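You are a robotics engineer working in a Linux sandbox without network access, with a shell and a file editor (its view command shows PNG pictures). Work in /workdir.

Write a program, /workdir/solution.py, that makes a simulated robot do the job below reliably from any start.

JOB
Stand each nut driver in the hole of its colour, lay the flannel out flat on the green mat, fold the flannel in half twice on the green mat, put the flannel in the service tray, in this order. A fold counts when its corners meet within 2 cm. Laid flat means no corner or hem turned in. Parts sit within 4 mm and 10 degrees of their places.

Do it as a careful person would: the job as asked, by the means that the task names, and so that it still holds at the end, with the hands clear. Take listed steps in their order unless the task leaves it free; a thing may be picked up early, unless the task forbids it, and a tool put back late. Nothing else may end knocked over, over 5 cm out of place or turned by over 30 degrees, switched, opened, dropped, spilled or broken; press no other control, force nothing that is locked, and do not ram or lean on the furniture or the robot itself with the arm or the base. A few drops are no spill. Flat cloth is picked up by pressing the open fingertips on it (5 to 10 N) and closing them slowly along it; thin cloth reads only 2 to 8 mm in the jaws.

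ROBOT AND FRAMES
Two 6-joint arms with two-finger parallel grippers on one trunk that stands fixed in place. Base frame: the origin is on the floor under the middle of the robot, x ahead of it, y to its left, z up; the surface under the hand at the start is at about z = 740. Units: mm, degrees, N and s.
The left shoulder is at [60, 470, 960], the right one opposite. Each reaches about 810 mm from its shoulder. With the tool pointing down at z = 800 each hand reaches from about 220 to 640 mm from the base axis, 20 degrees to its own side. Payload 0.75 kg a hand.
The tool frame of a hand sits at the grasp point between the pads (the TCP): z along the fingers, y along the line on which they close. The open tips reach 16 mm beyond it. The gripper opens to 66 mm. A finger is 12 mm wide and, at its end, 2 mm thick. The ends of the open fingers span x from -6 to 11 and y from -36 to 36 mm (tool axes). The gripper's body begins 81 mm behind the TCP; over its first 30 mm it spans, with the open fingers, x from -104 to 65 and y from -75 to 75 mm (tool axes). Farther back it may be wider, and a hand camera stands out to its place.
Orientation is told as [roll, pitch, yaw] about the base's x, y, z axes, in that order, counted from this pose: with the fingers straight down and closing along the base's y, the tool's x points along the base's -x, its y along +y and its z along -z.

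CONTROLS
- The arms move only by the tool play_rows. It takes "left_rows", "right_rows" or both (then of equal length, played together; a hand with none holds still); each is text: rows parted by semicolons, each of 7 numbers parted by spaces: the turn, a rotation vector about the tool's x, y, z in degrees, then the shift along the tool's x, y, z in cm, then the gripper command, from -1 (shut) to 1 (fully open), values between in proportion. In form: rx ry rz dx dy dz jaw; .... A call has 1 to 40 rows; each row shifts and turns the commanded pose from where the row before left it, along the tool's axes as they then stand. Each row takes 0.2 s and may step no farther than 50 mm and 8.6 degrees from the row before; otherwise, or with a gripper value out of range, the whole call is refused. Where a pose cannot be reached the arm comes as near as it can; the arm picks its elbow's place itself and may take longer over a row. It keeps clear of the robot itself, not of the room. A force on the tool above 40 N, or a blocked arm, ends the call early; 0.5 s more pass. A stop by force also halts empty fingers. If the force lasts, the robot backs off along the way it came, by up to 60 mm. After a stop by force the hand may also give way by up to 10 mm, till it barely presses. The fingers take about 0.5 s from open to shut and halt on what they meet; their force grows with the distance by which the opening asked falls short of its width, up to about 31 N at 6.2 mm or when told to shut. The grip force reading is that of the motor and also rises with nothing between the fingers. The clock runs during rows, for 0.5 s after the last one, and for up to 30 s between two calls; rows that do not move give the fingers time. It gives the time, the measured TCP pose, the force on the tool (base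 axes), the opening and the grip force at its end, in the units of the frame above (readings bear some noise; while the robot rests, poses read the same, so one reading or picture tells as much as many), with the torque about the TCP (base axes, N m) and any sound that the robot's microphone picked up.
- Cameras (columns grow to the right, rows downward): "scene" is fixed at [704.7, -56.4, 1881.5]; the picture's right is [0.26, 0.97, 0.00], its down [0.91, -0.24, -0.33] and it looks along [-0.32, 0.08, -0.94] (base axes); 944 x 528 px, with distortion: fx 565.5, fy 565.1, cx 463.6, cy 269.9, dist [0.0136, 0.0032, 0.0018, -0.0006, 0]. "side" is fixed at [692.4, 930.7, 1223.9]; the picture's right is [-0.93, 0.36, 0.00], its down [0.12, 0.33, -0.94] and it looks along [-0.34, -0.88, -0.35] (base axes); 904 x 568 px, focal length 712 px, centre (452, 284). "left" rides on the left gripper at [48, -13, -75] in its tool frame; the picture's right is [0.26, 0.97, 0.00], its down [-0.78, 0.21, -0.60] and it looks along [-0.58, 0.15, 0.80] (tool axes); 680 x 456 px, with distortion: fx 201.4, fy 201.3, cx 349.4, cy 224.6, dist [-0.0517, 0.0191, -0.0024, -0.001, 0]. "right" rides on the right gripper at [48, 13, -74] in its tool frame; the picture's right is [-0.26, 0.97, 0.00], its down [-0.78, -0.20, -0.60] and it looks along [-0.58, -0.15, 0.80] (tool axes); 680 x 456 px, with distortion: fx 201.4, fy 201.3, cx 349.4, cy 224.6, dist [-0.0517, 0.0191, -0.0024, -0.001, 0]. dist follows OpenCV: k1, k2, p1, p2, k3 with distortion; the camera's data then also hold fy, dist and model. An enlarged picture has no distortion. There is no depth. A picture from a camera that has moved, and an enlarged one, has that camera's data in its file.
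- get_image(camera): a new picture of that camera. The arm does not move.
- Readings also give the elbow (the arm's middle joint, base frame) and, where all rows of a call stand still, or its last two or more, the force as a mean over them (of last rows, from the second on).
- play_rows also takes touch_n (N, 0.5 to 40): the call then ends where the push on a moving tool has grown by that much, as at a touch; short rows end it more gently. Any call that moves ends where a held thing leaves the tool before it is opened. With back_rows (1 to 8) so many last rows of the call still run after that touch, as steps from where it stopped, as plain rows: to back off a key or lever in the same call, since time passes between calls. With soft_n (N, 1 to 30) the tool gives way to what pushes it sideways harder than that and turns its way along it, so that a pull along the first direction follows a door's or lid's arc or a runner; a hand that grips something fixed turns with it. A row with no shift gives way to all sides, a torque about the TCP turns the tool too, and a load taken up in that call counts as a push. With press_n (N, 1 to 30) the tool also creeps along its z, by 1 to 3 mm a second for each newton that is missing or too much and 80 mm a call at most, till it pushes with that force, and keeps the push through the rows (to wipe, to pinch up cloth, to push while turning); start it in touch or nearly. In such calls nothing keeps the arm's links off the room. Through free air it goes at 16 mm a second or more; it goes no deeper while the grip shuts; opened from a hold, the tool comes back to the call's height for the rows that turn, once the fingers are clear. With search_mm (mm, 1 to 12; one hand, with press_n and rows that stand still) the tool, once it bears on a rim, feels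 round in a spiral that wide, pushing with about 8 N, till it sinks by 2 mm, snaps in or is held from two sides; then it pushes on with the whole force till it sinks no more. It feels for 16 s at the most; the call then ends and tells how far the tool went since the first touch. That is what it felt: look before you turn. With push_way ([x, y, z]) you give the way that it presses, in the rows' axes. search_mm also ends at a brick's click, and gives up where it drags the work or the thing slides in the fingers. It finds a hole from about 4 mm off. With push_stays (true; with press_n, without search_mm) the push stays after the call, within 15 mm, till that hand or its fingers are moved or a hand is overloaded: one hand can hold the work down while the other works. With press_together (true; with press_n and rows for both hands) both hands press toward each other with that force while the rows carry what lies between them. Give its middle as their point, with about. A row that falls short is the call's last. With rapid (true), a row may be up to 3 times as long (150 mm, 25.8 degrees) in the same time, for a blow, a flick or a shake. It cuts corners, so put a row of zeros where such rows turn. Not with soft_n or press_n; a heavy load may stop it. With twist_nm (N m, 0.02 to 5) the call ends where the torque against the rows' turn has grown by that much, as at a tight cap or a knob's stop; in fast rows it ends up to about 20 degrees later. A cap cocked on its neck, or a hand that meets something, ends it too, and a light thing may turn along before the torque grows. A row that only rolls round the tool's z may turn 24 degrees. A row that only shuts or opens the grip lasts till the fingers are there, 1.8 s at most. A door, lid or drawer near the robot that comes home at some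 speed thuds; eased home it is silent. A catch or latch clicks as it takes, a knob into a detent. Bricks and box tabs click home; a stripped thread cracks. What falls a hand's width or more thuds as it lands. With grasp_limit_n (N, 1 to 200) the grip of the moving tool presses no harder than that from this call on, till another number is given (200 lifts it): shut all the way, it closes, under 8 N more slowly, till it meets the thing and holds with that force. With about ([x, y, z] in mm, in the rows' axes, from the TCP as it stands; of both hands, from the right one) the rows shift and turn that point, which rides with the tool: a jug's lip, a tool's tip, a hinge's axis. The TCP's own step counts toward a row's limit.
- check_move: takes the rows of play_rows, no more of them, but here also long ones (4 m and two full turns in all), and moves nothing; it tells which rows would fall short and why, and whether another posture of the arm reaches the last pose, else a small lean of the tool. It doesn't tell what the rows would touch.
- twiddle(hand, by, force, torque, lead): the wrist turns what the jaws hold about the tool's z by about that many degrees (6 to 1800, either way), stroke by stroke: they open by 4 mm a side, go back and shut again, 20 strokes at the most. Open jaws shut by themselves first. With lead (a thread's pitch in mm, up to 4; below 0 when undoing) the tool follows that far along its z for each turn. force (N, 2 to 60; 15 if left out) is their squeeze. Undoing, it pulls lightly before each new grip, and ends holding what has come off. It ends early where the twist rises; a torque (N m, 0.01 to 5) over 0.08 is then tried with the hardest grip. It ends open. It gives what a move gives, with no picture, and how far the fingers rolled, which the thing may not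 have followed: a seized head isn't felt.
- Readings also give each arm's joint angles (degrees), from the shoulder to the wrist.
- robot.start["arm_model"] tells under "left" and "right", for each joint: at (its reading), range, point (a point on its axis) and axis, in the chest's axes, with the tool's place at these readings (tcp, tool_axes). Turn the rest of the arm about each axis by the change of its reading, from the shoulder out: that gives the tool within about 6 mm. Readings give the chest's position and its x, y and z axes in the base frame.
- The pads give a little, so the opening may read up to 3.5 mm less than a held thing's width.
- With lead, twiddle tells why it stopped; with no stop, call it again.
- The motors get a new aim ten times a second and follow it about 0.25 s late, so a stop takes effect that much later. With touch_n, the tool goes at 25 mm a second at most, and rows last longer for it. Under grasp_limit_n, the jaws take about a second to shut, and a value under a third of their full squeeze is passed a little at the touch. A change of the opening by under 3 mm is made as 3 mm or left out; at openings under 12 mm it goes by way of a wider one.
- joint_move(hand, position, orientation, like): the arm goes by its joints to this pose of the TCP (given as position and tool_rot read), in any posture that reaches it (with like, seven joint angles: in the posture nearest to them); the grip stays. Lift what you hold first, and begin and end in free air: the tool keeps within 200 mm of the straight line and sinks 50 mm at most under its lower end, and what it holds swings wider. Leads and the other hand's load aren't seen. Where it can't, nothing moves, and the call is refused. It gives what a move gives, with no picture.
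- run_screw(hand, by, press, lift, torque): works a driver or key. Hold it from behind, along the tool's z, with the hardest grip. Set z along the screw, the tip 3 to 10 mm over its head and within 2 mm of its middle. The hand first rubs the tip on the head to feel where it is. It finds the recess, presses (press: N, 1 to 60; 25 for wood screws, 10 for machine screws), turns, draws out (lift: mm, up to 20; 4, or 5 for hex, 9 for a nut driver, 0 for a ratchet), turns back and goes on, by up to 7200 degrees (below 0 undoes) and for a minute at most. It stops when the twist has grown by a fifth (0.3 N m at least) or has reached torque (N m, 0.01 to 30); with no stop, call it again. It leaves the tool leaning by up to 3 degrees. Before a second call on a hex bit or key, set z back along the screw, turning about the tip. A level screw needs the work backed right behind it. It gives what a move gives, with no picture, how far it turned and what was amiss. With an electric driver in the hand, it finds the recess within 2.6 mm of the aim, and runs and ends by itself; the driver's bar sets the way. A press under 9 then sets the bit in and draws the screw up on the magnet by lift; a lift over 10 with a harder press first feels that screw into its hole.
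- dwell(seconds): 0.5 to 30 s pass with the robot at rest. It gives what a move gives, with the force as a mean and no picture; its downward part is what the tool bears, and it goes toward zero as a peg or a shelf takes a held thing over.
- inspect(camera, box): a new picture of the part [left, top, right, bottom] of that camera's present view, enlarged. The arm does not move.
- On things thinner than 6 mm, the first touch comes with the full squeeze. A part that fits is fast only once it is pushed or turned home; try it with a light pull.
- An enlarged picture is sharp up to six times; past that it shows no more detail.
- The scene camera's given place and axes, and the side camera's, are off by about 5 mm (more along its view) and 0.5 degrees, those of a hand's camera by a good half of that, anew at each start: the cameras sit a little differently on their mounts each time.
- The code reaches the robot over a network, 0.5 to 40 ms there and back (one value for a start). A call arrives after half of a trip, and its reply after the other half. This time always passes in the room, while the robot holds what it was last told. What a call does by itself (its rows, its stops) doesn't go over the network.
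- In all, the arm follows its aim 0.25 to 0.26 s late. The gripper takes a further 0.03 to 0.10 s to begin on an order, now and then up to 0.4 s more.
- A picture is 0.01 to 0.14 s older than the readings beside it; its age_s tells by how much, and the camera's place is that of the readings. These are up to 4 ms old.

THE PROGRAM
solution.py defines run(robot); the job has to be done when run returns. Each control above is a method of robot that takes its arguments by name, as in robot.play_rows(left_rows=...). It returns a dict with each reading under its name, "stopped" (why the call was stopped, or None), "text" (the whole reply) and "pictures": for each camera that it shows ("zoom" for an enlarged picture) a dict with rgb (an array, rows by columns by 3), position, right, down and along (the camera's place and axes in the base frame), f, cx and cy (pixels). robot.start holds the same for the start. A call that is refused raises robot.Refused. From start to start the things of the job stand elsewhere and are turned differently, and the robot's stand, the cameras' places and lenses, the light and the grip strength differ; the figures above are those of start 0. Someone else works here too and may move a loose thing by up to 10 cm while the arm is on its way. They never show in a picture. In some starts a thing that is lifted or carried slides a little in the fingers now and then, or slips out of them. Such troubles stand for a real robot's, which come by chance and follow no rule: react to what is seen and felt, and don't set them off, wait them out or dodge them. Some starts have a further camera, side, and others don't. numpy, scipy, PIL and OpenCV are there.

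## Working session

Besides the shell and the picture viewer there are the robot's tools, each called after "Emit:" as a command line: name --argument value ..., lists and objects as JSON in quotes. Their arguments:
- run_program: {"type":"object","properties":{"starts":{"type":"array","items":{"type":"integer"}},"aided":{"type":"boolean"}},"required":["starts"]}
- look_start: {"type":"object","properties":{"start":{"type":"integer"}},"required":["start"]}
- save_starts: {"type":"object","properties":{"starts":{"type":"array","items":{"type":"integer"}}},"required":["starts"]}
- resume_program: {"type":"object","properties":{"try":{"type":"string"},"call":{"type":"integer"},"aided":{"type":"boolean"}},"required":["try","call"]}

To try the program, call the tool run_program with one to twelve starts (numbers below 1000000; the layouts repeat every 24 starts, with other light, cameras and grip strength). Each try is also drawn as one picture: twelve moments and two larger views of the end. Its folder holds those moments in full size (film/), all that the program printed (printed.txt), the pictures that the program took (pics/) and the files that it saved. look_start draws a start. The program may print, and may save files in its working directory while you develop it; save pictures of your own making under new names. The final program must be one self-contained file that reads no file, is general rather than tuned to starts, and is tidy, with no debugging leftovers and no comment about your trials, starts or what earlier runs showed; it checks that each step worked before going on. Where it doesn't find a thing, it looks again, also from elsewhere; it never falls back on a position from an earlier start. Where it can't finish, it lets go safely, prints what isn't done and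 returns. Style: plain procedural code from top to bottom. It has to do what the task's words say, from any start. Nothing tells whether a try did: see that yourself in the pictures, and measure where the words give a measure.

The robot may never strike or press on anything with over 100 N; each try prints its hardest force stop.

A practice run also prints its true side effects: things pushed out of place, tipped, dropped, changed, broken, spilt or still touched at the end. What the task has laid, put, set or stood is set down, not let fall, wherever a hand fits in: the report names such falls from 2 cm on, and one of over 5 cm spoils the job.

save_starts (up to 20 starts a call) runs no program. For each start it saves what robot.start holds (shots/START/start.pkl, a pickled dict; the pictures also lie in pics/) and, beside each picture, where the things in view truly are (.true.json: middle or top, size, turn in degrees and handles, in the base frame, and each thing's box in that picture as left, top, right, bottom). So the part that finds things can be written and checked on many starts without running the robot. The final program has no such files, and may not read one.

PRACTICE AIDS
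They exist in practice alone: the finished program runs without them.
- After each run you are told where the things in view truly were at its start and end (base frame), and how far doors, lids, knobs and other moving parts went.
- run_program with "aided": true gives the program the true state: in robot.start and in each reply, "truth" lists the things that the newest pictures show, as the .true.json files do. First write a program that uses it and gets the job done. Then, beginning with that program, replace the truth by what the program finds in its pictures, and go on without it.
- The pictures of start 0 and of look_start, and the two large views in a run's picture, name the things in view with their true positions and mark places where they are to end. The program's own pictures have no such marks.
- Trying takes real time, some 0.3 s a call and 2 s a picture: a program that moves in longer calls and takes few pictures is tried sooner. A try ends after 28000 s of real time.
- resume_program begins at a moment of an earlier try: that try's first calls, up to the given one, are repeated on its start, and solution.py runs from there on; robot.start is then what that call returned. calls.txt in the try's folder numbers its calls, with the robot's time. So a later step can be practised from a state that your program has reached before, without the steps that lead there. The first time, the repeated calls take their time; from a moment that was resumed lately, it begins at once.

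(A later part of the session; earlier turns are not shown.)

```bash
cd /workdir; ls; wc -l src/*
```

```text
dev
pics
runs
shots
solution.py
src
start0
   192 src/a_geometry.py
   115 src/b_cameras.py
   238 src/c_landmarks.py
   288 src/d_motion.py
    62 src/e_survey.py
   221 src/f_drivers.py
   172 src/g_standing.py
   165 src/h_cloth_sight.py
    66 src/i_hanging_sight.py
   275 src/j_cloth_moves.py
   240 src/k_spreading.py
   200 src/l_folding.py
    94 src/m_stowing.py
    85 src/y_dev.py
    26 src/z_run.py
  2439 total
```

```bash
cd /workdir; cat src/d_motion.py src/j_cloth_moves.py
```

```text
# ---------------------------------------------------------------- moving the arms
# The joints stick: each comes to rest short of its command. So the command leads the wanted
# angle in the direction of travel, by a lag that is learned on the way.

USUAL_LAG = np.array([[-0.25, -1.0, -0.7, -0.5, -0.35, -0.6], [0.25, 0.3, 0.7, 0.5, 0.35, 0.6]])
GRIPPER_CORNERS = np.array([[x, side * y, z] for side in (-1, 1) for x, y, z in (
    (5, 36, 16), (14, 38, -15), (22, 42, -45), (65, 45, -81), (0, 75, -81), (0, 75, -92), (-104, 25, -81), (-55, 0, -70))], float)
TRAVEL_Z = 915.0


def read_pose(reply, hand):
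    axes = Rotation.from_euler("xyz", reply[hand + "_tool_rot"], degrees=True).as_matrix() @ FINGERS_DOWN
    return np.array(reply[hand + "_position"], float), axes


def note(reply):
    S.last = reply
    for hand in HANDS:
        rounded = np.delete(reply[hand + "_joint angles"], 2) * JOINT_SIGN[hand]
        S.reading[hand] = solve_near(hand, *read_pose(reply, hand), rounded, TCP, 3.0, AS_READ)


def begin(robot):
    S.robot = robot
    S.model = {hand: np.zeros(11) for hand in HANDS}
    S.mount = {name: np.zeros(6) for name in HANDS + ("scene",)}
    S.reading, S.holes, S.tray, S.standing, S.lying = {}, {}, None, set(), {}
    note(robot.start)
    S.goal = dict(S.reading)
    S.command = {hand: read_pose(robot.start, hand) for hand in HANDS}
    S.lead = {hand: np.zeros(6) for hand in HANDS}
    S.lag = {hand: USUAL_LAG.copy() for hand in HANDS}
    S.opening = {hand: FULLY_OPEN for hand in HANDS}
    S.adrift = {hand: True for hand in HANDS}
    S.lens = {"scene": robot.start["pictures"]["scene"]}
    for hand in HANDS:
        place, axes = S.command[hand]
        S.lens[hand] = shifted(robot.start["pictures"][hand], axes.T, -axes.T @ place)


def width(hand):
    return S.last[hand + "_width"]


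def now_at(hand, point=TIP):
    return tool_pose(hand, S.reading[hand], point)


def aimed_at(hand, point=TIP):
    return tool_pose(hand, S.goal[hand], point)


def go_by_joints(hand, q):
    """Command joint angles outright, which needs no straight path; returns whether that worked."""
    place, axes = tool_pose(hand, q, TCP, AS_READ)
    angles = Rotation.from_matrix(axes @ FINGERS_DOWN).as_euler("xyz", degrees=True)
    try:
        note(S.robot.joint_move(hand=hand, position=place.tolist(), orientation=angles.tolist(),
                                like=np.insert(q * JOINT_SIGN[hand], 2, 0.0).tolist()))
    except S.robot.Refused as refusal:
        log("joint move refused", refusal)  # DEV
        return False
    S.command[hand], S.adrift[hand] = (place, axes), bool(S.last["stopped"])
    report([hand], 0, {"joints": 1}, S.last["stopped"])  # DEV
    return not S.adrift[hand]


def bulge(hand, q):
    """How far the fingertips stray from the straight line when the joints go to these angles."""
    ends = [tool_pose(hand, angles, TIP)[0] for angles in (S.reading[hand], q, (S.reading[hand] + q) / 2)]
    return length(ends[2] - (ends[0] + ends[1]) / 2)


def rows_for(commands, openings, pace):
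    """Rows of text, the pose that each leaves commanded and the command that each belongs to."""
    rows, poses, sources = {hand: [] for hand in commands}, {hand: [S.command[hand]] for hand in commands}, []
    for i in range(len(next(iter(commands.values())))):
        aims = {hand: tool_pose(hand, commands[hand][i], TCP, AS_READ) for hand in commands}
        moves = {hand: (aims[hand][0] - poses[hand][-1][0], turn_of(poses[hand][-1][1].T @ aims[hand][1]))
                 for hand in commands}
        parts = max(int(max(length(shift) / 49.5, length(turn) / 8.5) / pace) + 1 for shift, turn in moves.values())
        sources += [i] * parts
        for hand, (shift, turn) in moves.items():
            for _ in range(parts):
                place, axes = poses[hand][-1]
                jaw = 2 * openings[hand][i] / FULLY_OPEN - 1
                rows[hand].append(" ".join("%.4f" % v for v in (*turn / parts, *axes.T @ shift / parts / 10, jaw)))
                poses[hand].append((place + shift / parts, axes @ turned(turn / parts)))
    return rows, poses, sources


def play(commands, openings, **options):
    """Play commanded joint angles as rows; returns why the robot stopped early, or None."""
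    rows, poses, sources = rows_for(commands, openings, 3 if "rapid" in options else 1)
    for first in range(0, len(sources), 40):
        note(S.robot.play_rows(**{hand + "_rows": "; ".join(rows[hand][first:first + 40]) for hand in rows}, **options))
        stopped, short = S.last["stopped"], re.search(r"row (\d+)[^()]*short", S.last["text"])
        for hand in commands:
            S.command[hand] = poses[hand][min(first + 40, len(sources))]
            S.opening[hand] = openings[hand][-1]
        report(commands, len(sources), options, stopped or (short and "fell short"))  # DEV
        if short and not stopped:
            i = sources[first + int(short.group(1)) - 1]
            if "this posture" in S.last["text"] and "body" not in S.last["text"] and all(
                    bulge(hand, commands[hand][i]) < 15 and go_by_joints(hand, commands[hand][i]) for hand in commands):
                rest = [{hand: values[hand][i + 1:] for hand in commands} for values in (commands, openings)]
                return play(*rest, **options)
            stopped = "out of reach"
        if stopped or "press_n" in options:
            for hand in commands:
                axes = S.command[hand][1]
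                S.goal[hand] = S.reading[hand]
                place, read_axes = tool_pose(hand, S.goal[hand] + S.lead[hand], TCP, AS_READ)
                S.command[hand] = (place, axes if length(turn_of(axes.T @ read_axes)) < 3 else read_axes)
                S.adrift[hand] = True
        if stopped:
            return stopped
    return None


def follow(paths, opening=None, **options):
    """Move through joint angles, one row each, the hands together."""
    count = max(len(path) for path in paths.values())
    commands, openings = {}, {}
    for hand, path in paths.items():
        commands[hand] = []
        for q in list(path) + [path[-1]] * (count - len(path)):
            if np.abs(q - S.goal[hand]).max() > 1e-6:
                S.lead[hand] = np.clip(S.lead[hand] + 8 * (q - S.goal[hand]), *S.lag[hand])
            S.goal[hand] = q
            commands[hand].append(q + S.lead[hand])
        openings[hand] = np.broadcast_to(S.opening[hand] if opening is None else opening, count)
    return play(commands, openings, **options)


def anchor(hand):
    """In free air, set the command afresh after a stop has left it unknown."""
    q = S.reading[hand]
    if S.adrift[hand] and go_by_joints(hand, q + S.lead[hand]):
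        S.goal[hand] = q


def settle(hands, tolerance=2.0, point=TIP):
    """In free air, nudge the joints that are off until the tool has come to where it is wanted."""
    for turn in range(4):
        commands = {}
        for hand in hands:
            if np.abs(S.goal[hand] - S.reading[hand]).max() > 3:
                S.goal[hand] = solve_near(hand, *aimed_at(hand, point), S.reading[hand], point)
            miss, lead, lag = S.goal[hand] - S.reading[hand], S.lead[hand], S.lag[hand]
            pushing = np.array([lead <= lag[0] + 1e-6, lead >= lag[1] - 1e-6])
            if turn == 0 and not S.adrift[hand]:
                lag[:] = np.sort(np.clip(lag + 0.4 * miss * pushing, USUAL_LAG - 1.2, USUAL_LAG + 1.2), 0)
            place = now_at(hand, point)[0]
            if length(place - aimed_at(hand, point)[0]) > tolerance:
                _, _, spins, points = arm_chain(hand, S.reading[hand])
                matters = np.radians(np.abs(miss)) * length(np.cross(spins, place - points)) > 0.4 * tolerance
                middle, half = lag.mean(0), 0.4 * (lag[1] - lag[0])
                nudged = np.where(miss > 0, np.maximum(lead + 0.8 * miss, middle + half),
                                  np.minimum(lead + 0.8 * miss, middle - half))
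                S.lead[hand] = np.where(matters, nudged, lead)
                if matters.any():
                    commands[hand] = [S.goal[hand] + S.lead[hand]]
        if not commands or play(commands, {hand: [S.opening[hand]] for hand in commands}):
            return


def line(hand, start, place, axes=None, point=TIP, step=36.0, count=None):
    """Joint angles along a straight line from those at `start`."""
    from_place, from_axes = tool_pose(hand, start, point)
    turn = np.zeros(3) if axes is None else turn_of(from_axes.T @ axes)
    count = count or int(max(length(place - from_place) / step, length(turn) / 6.5)) + 1
    path = [start]
    for share in np.arange(1, count + 1) / count:
        aim = from_place + share * (place - from_place)
        path.append(solve_near(hand, aim, from_axes @ turned(share * turn), path[-1], point))
    return path[1:]


def move(hand, place, axes=None, point=TIP, step=36.0, opening=None, **options):
    return follow({hand: line(hand, S.goal[hand], place, axes, point, step)}, opening, **options)


def headroom(hand, q, load=(), ground=830.0):
    """How far the gripper and its load are above the ground and the things that stand on it."""
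    points, as_read = (place + np.vstack([GRIPPER_CORNERS, *load]) @ axes.T
                       for place, axes in (tool_pose(hand, q), tool_pose(hand, q, TCP, AS_READ)))
    tops = np.where(np.minimum(points[:, 0], as_read[:, 0]) < 182, 864.0, ground)
    if S.holes:
        tops[within(S.tray, TRAY_OUTSIDE, points, 60 if ground > 785 else 0)] = 778.0 if ground > 730 else 765.0
        tops[within(S.tray, ((-25, -165), (25, 165)), points, 15)] = RAIL_Z + 8
        for colour in S.standing:
            tops[length(points[:, :2] - S.holes[colour]) < 42] = 888.0
    return (points[:, 2] - tops).min()


def arms_apart(hand, q):
    """The width of the widest upright gap between this arm and the other one as it stands."""
    ways, spread = direction(np.arange(0, 360, 10.0)), []
    for arm, angles in ((hand, q), (other_hand(hand), S.reading[other_hand(hand)])):
        place, axes, _, joints = arm_chain(arm, angles)
        spread.append(((place + GRIPPER_CORNERS @ axes.T)[:, :2] @ ways, joints[:, :2] @ ways))
    return np.max(np.minimum(spread[0][0].min(0), spread[0][1].min(0) - 45) - np.maximum(spread[1][0].max(0), spread[1][1].max(0) + 45))


def swing(hand, start, end, load=(), spare=20.0, step=40.0):
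    """Joint angles from one posture to another, raised where the gripper would come too low."""
    poses = [tool_pose(hand, start + share * (end - start)) for share in np.linspace(0, 1, 13)]
    count = int(12 * max(max(length(b[0] - a[0]) / step, length(turn_of(a[1].T @ b[1])) / 7.0)
                         for a, b in zip(poses, poses[1:]))) + 1
    count = max(count, int(np.abs(end - start).max() / 9) + 1)
    path = start + np.linspace(0, 1, count + 1)[:, None] * (end - start)
    for _ in range(3):
        lack = np.array([max(0.0, spare - headroom(hand, q, load)) for q in path])
        lack[[0, -1]] = 0
        if lack.max() < 2:
            break
        rows = np.arange(len(path))
        lift = np.max(lack[:, None] - 15.0 * np.abs(rows[:, None] - rows), 0).clip(0)
        for i in rows[1:-1]:
            place, axes = tool_pose(hand, path[i])
            path[i] = solve_near(hand, place + lift[i] * UP, axes, path[i], TCP, 1.5)
    return list(path[1:])


def rise(hand, start, z):
    """Joint angles that take the fingertips straight up to a height, if they are lower."""
    tip = tool_pose(hand, start, TIP)[0]
    return line(hand, start, at_height(tip, z)) if tip[2] < z - 2 else [start]


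def travel(hand, end, opening=None, floor=TRAVEL_Z):
    """Take an empty hand up, across and down to a posture."""
    for attempt in range(3):
        up = rise(hand, S.goal[hand], floor + 60 * attempt)
        down = rise(hand, end, floor + 60 * attempt)[::-1]
        if S.adrift[hand]:
            follow({hand: up})
            anchor(hand)
            up = [S.goal[hand]]
        if attempt == 2 and go_by_joints(hand, down[0]):
            S.goal[hand], up = down[0], down[:1]
        stopped = follow({hand: up + swing(hand, up[-1], down[0]) + down[1:] + [end]}, opening)
        if not stopped:
            if np.abs(S.reading[hand] - end).max() > 12 and bulge(hand, end) < 25:
                go_by_joints(hand, end + S.lead[hand])
            return
    raise Trouble("the %s arm was stopped on its way: %s" % (hand, stopped))


def nearest_posture(hand, options):
    return min(options, key=lambda q: np.abs(q - S.goal[hand]).sum())


def set_opening(hands, opening, rows=2, **options):
    return follow({hand: [S.goal[hand]] * rows for hand in hands}, opening, **options)


def parking(hand, region):
    """A posture near the shoulder in which the hand hides nothing of a region from above."""
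    outline = cv2.convexHull(project(camera_at("scene"), region).astype(np.float32))
    for inward in (0, 25, 50, 75):
        yaw = -inward if hand == "left" else inward
        place = at_height(SHOULDER[hand][:2] + 190 * direction(yaw), 990)
        q = nearest_posture(hand, postures(hand, place, tool_axes(yaw)))
        position, axes = tool_pose(hand, q)
        pixels = project(camera_at("scene"), position + GRIPPER_CORNERS @ axes.T)
        if all(cv2.pointPolygonTest(outline, tuple(pixel), True) < -4 for pixel in pixels):
            break
    return q


def park(hands, region):
    for hand in hands:
        q = parking(hand, region)
        if np.abs(q - S.goal[hand]).max() > 3:
            travel(hand, q)


def mat_corners(margin=0.0):
    return at_height(from_frame(S.mat, (MAT_HALF + margin) * np.array([[-1, -1], [1, -1], [1, 1], [-1, 1]])), TABLE_Z)


def tray_corners(margin=0.0):
    (x0, y0), (x1, y1) = np.add(TRAY_OUTSIDE, [[-margin], [margin]])
    return at_height(from_frame(S.tray, [[x0, y0], [x1, y0], [x1, y1], [x0, y1]]), TRAY_FLOOR_Z)


# ---------------------------------------------------------------- handling the flannel

PINCH_OPENING, SWEEP_OPENING, HANDS_APART = 38.0, 44.0, 235.0


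class Mishap(Trouble):
    """The flannel was missed or lost, and has to be looked at afresh."""


def reaching(hand, place, twist, least=0):
    """The posture at a place with the fingers leaning outward no more than is needed, or None."""
    for lean in range(least, 100, 2):
        axes = tool_axes(bearing(hand, place), lean) @ about_z(-twist)
        for q in postures(hand, place, axes, TIP, 1):
            if q[2] > 36 and abs(q[3]) < 90:
                return q
    return None


def reach_at(hand, height):
    """How far from its shoulder a hand can carry the flannel at a height above the mat."""
    for radius in range(min(810, int(700 + height)), 500, -5):
        if reaching(hand, at_height(SHOULDER[hand][:2] + [radius, 0], TABLE_Z + height), 0) is not None:
            break
    return radius - 5.0


def yaw_of(hand):
    """Where the hand would face if its lean away from the shoulder were taken out."""
    place, axes = aimed_at(hand)
    side = at_height(across(direction(bearing(hand, place))), 0)
    return bearing(hand, place) + np.degrees(np.arctan2(side @ -axes[:, 0], side @ axes[:, 1]))


def holds_cloth(hand):
    return 0.7 < width(hand) < 25


def carry(paths):
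    """Follow paths with the flannel. The fingers hardly feel it, so only the next look tells whether it was lost."""
    for _ in range(4):
        stopped = follow(paths)
        if not stopped or all(np.abs(path[-1] - S.reading[hand]).max() < 4 for hand, path in paths.items()):
            return
        if "left the tool" not in stopped:
            break
        done = np.argmin(sum(length(np.array(path) - S.reading[hand]) for hand, path in paths.items()))
        paths = {hand: path[done + 1:] or path[-1:] for hand, path in paths.items()}
        for hand in paths:
            anchor(hand)
    raise Mishap(stopped)


def glide(stations, yaws=None, step=26.0):
    """Carry the flannel through stations, each with a place for every hand, leaning as the reach needs."""
    routes = {hand: np.array([aimed_at(hand)[0]] + [station[hand] for station in stations]) for hand in stations[0]}
    run = np.r_[0, np.cumsum(np.max([length(np.diff(places, axis=0)) for places in routes.values()], 0) + 1e-6)]
    first = {hand: yaw_of(hand) for hand in routes}
    spin = {hand: wrap(yaws[hand] - first[hand]) if yaws else 0.0 for hand in routes}
    count = int(max(run[-1] / step, *(abs(angle) / 7 for angle in spin.values()))) + 1
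    paths = {}
    for hand, places in routes.items():
        q, paths[hand] = S.goal[hand], []
        for share in np.arange(1, count + 1) / count:
            place = np.array([np.interp(share * run[-1], run, places[:, i]) for i in range(3)])
            twist = np.clip(first[hand] + share * spin[hand] - bearing(hand, place), -150, 150)
            ideal, axes = reaching(hand, place, twist), tool_pose(hand, q)[1]
            turn = np.zeros(3) if ideal is None else turn_of(axes.T @ tool_pose(hand, ideal)[1])
            q = solve_near(hand, place, axes @ turned(turn * min(1.0, 14.0 / (length(turn) + 1e-9))), q)
            paths[hand].append(q)
    carry(paths)


def above_mat(place, height):
    return at_height(place, TABLE_Z + height)


def abreast(left, span, height, way=None):
    """A station with the left hand over a place and the right hand a span from it, by default along the mat."""
    way = S.mat[2] - 90 if way is None else way
    return {"left": above_mat(left, height), "right": above_mat(left[:2] + span * direction(way), height)}


def span_of(where=now_at):
    return length(where("left")[0] - where("right")[0])


def hang_up(left, height, yaws):
    """Raise the flannel that both hands hold, till it hangs between them along the mat."""
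    start, gap = aimed_at("left")[0], aimed_at("right")[0] - aimed_at("left")[0]
    span, way = max(length(gap) - 20, HANDS_APART), heading(gap)
    glide([abreast(start[:2] + share ** 2 * (left - start[:2]), span, 60 + np.sqrt(share) * (height - 60),
                   way + share * wrap(S.mat[2] - 90 - way)) for share in (0.1, 0.3, 0.5, 0.75, 1)], yaws)


def stretch():
    """Part the hands till the flannel holds them back; returns the span at which it is just straight."""
    left = aimed_at("left")[0]
    slack = np.clip(span_of(aimed_at) - span_of(), -4, 4)
    while span_of(aimed_at) - span_of() < slack + 8:
        if span_of() > LONG_SIDE + 45:
            raise Mishap("the flannel does not hang between the hands")
        glide([abreast(left, span_of(aimed_at) + 13, left[2] - TABLE_Z)])
    log("SPAN", span_of()); snap()  # DEV
    return span_of()


def tipped(axes, toward, angle):
    """These axes, turned so that the fingertips point more toward a heading."""
    return turned(angle * at_height(direction(toward - 90), 0)) @ axes


def low_pose(hand, spots, yaw, toward=0.0, tilt=0.0, ground=TABLE_Z, least=0):
    """The least lean with which the fingertips can touch the ground at these spots, or None."""
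    outward = 1 if abs(wrap(yaw - bearing(hand, spots[0]))) <= 90 else -1
    for lean in range(least, 50, 4):
        axes = tipped(tool_axes(yaw, outward * lean), toward, tilt)
        options = [[q for q in postures(hand, at_height(spot, ground - 6), axes, TIP, 1)
                    if q[2] > 34 and abs(q[3]) < 100 and headroom(hand, q, ground=TABLE_Z - 20) > 0] for spot in spots]
        if all(options):
            return SimpleNamespace(hand=hand, spot=spots[0], yaw=yaw, lean=lean, axes=axes, posture=options[0][0])
    return None


def facing(hand, place, line_heading):
    """Of the two ways along a line, the one that leads away from the shoulder."""
    return bearing(hand, place) + wrap(line_heading - bearing(hand, place), 180)


def plan_pinch(hand, cloth, target, shun=()):
    """Where and how both fingers can press on the cloth nearest to a target; None if out of reach."""
    grid = target + np.stack(np.mgrid[-60:61:2, -60:61:2], -1).reshape(-1, 2)
    grid = grid[within(S.mat, (-MAT_HALF, MAT_HALF), grid, -3)]
    feet = np.array([[x, y] for x in (-5, 5) for y in (-PINCH_OPENING / 2 - 1.5, PINCH_OPENING / 2 + 1.5)])
    plans = []
    for turn in np.arange(-90, 90, 7.5) if len(grid) else []:
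        yaw = bearing(hand, target) + turn
        cramped = value_at(cloth, cloth.depth, grid[:, None] + from_frame(np.array([0, 0, yaw]), feet)).min(1) < 4
        plan = not cramped.all() and low_pose(hand, [grid[np.argmin(length(grid - target) + 1000 * cramped)]], yaw)
        if plan and arms_apart(hand, plan.posture) > 38:
            plan.cost = length(plan.spot - target) + 0.25 * plan.lean + 0.04 * abs(turn)
            plan.cost += sum(max(0.0, 20 - 0.5 * abs(wrap(yaw - failed, 180))) for failed in shun)
            plans.append(plan)
    return min(plans, key=lambda plan: plan.cost, default=None)


def plan_sweep(hand, edge, inward, yaw=None, least=0, tilt=5.0, opening=SWEEP_OPENING):
    """How one finger, on the mat before an edge, can sweep all layers up against the other; None if out of reach."""
    spots = [edge + inset * direction(inward) for inset in (opening / 2 - 6, opening - 6)]
    plan = low_pose(hand, spots, facing(hand, edge, inward + 90) if yaw is None else yaw, inward, tilt, least=least)
    if plan:
        plan.inward, plan.opening = inward, opening
    return plan


def hover(plans, cloth, opening, top):
    """Bring the open fingers over their spots; returns whether the flannel still lies as it was seen."""
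    for plan in plans:
        travel(plan.hand, line(plan.hand, plan.posture, above_mat(plan.spot, top + 20))[-1], opening, TABLE_Z + top + 80)
    settle([plan.hand for plan in plans], 2.0)
    return lies_as_before(cloth)


def close_on_cloth(plans, paths, openings, regrips=0):
    """Shut the fingers while they press on the mat and follow their paths, and lift them; returns whether that went through.

    The grip stays weak where the last bit of the order is left out; only opening a little cures that.
    """
    down = list(unit(sum(plan.axes.T @ -UP for plan in plans)))
    if follow(paths, openings, press_n=7.0, push_way=down):
        log("CLOSE STOPPED")  # DEV
        let_go(list(paths), openings[0])
        return False
    for _ in range(regrips):
        weak = [hand for hand in paths if S.last[hand + "_grasp_force"] < 12 and width(hand) < 5]
        if weak:
            follow({hand: [S.goal[hand]] * 4 for hand in weak}, [10, 0, 0, 0], press_n=4.0, push_way=down)
    log("GRIP", [(plan.hand, int(plan.yaw), plan.lean, plan.spot, now_at(plan.hand)[0], width(plan.hand)) for plan in plans])  # DEV
    draw_off({hand: 38 * UP for hand in paths}, 9)
    for hand in paths:
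        anchor(hand)
    log("HELD", "sweep" if hasattr(plans[0], "inward") else "pinch", [(width(hand), int(S.last[hand + "_grasp_force"])) for hand in paths])  # DEV
    return True


def pinch(plan, cloth, top):
    """Pinch up a ridge of the top layer; returns whether that worked."""
    if not hover([plan], cloth, PINCH_OPENING, top):
        return False
    move(plan.hand, above_mat(plan.spot, 2), plan.axes, step=7)
    openings = PINCH_OPENING * np.r_[1, np.linspace(1, 0, 6), 0]
    return close_on_cloth([plan], {plan.hand: [S.goal[plan.hand]] * 8}, openings) and holds_cloth(plan.hand)


def sweep(plans, cloth):
    """Take an edge, with all its layers, between the fingers; returns whether it lay where it was seen, and they shut."""
    opening, paths = plans[0].opening, {}
    shares = np.r_[0, 0, np.linspace(0, 0.7, 8), 1, 1, 1, 1]
    if not hover(plans, cloth, opening, 20.0):
        return False
    follow({plan.hand: line(plan.hand, S.goal[plan.hand], above_mat(plan.spot, 4), count=6) for plan in plans})
    for plan in plans:
        q, paths[plan.hand] = S.goal[plan.hand], []
        for share in shares:
            place = above_mat(plan.spot + share * opening / 2 * direction(plan.inward), 4)
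            q = solve_near(plan.hand, place, tipped(plan.axes, plan.inward, 6.0 * share ** 1.5), q)
            paths[plan.hand].append(q)
    return close_on_cloth(plans, paths, opening * (1 - shares), 3)


def draw_off(shifts, step):
    follow({hand: line(hand, S.goal[hand], aimed_at(hand)[0] + shift, step=step) for hand, shift in shifts.items()})


def slide(cloth, spots, shift, turn=0.0):
    """Press both fingertips on the flannel at the first spot in reach, slide it along the mat, and then turn it."""
    spots = np.array(spots)[value_at(cloth, cloth.depth, spots) > 42]
    plans = (low_pose(hand, [spot, spot + shift], bearing(hand, spot + shift) - turn / 2) for spot in spots for hand in HANDS[::-1])
    plan = next(filter(None, plans), None)
    log("slide", shift, turn, plan and (plan.hand, plan.spot, plan.lean))  # DEV
    if plan and hover([plan], cloth, FULLY_OPEN, 25.0):
        hand, end = plan.hand, above_mat(plan.spot + shift + 6 * unit(shift), 4)
        move(hand, above_mat(plan.spot, 4), step=7)
        path = [S.goal[hand]] * 3 + line(hand, S.goal[hand], end, step=8)
        for angle in np.linspace(0, turn, int(abs(turn) / 6) + 1)[1:]:
            path.append(solve_near(hand, end, about_z(angle) @ plan.axes, path[-1]))
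        follow({hand: path}, press_n=3.0, push_way=list(plan.axes.T @ -UP))
        draw_off({hand: 60 * UP}, 12)


def let_go(hands, opening=30.0):
    """Open the fingers where they are and draw them up out of the cloth."""
    set_opening(hands, opening)
    draw_off({hand: 60 * UP for hand in hands}, 15)


def lead_edge(ends, way, height, tilt, least=0, hands=HANDS):
    """Lead a held edge to these places, the hands tipped forward along a heading as far as their reach allows."""
    poses = {}
    for hand, end in zip(hands, ends):
        yaw = yaw_of(hand) + wrap(way + 90 - yaw_of(hand), 180)
        options = (low_pose(hand, [end[:2]], yaw, way + 180, less, TABLE_Z + height + 2, least) for less in range(tilt, -41, -5))
        pose = next(filter(None, options), None)
        poses[hand] = (above_mat(end, height), pose.axes if pose else None)
        log("lead edge", hand, end, height, pose and pose.lean, pose and pose.axes[:, 2] * 10)  # DEV
    count = max(len(line(hand, S.goal[hand], *poses[hand], step=14)) for hand in hands)
    carry({hand: line(hand, S.goal[hand], *poses[hand], count=count) for hand in hands})


def leave_edge(hands=HANDS):
    """Open the fingers while they rise, so that the edge springs flat."""
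    follow({hand: line(hand, S.goal[hand], aimed_at(hand)[0] + 12 * UP, count=5) for hand in hands}, [12, 24, 40, 56, 64])
    draw_off({hand: 30 * UP for hand in hands}, 12)


def put_down():
    """After a mishap, lower whatever may still hang in the fingers on to the mat and let it go."""
    hands = [hand for hand in HANDS if S.opening[hand] == 0]
    spots = from_frame(S.mat, np.linspace([-40, 0], [-150, 190], 20))
    for _ in range(2):
        try:
            for hand in hands:
                anchor(hand)
            if hands and max(aimed_at(hand)[0][2] for hand in hands) > TABLE_Z + 70:
                spot = spots[np.argmax(distance_from(hands[0], spots) < 730)]
                if len(hands) == 2:
                    spot = from_frame(S.mat, np.maximum(to_frame(S.mat, spot), [-200, HANDS_APART / 2]))
                stations = (abreast(spot, HANDS_APART * (len(hands) - 1), height) for height in (300, 60))
                glide([{hand: station[hand] for hand in hands} for station in stations])
            break
        except Mishap:
            continue
    let_go(hands or HANDS)
```

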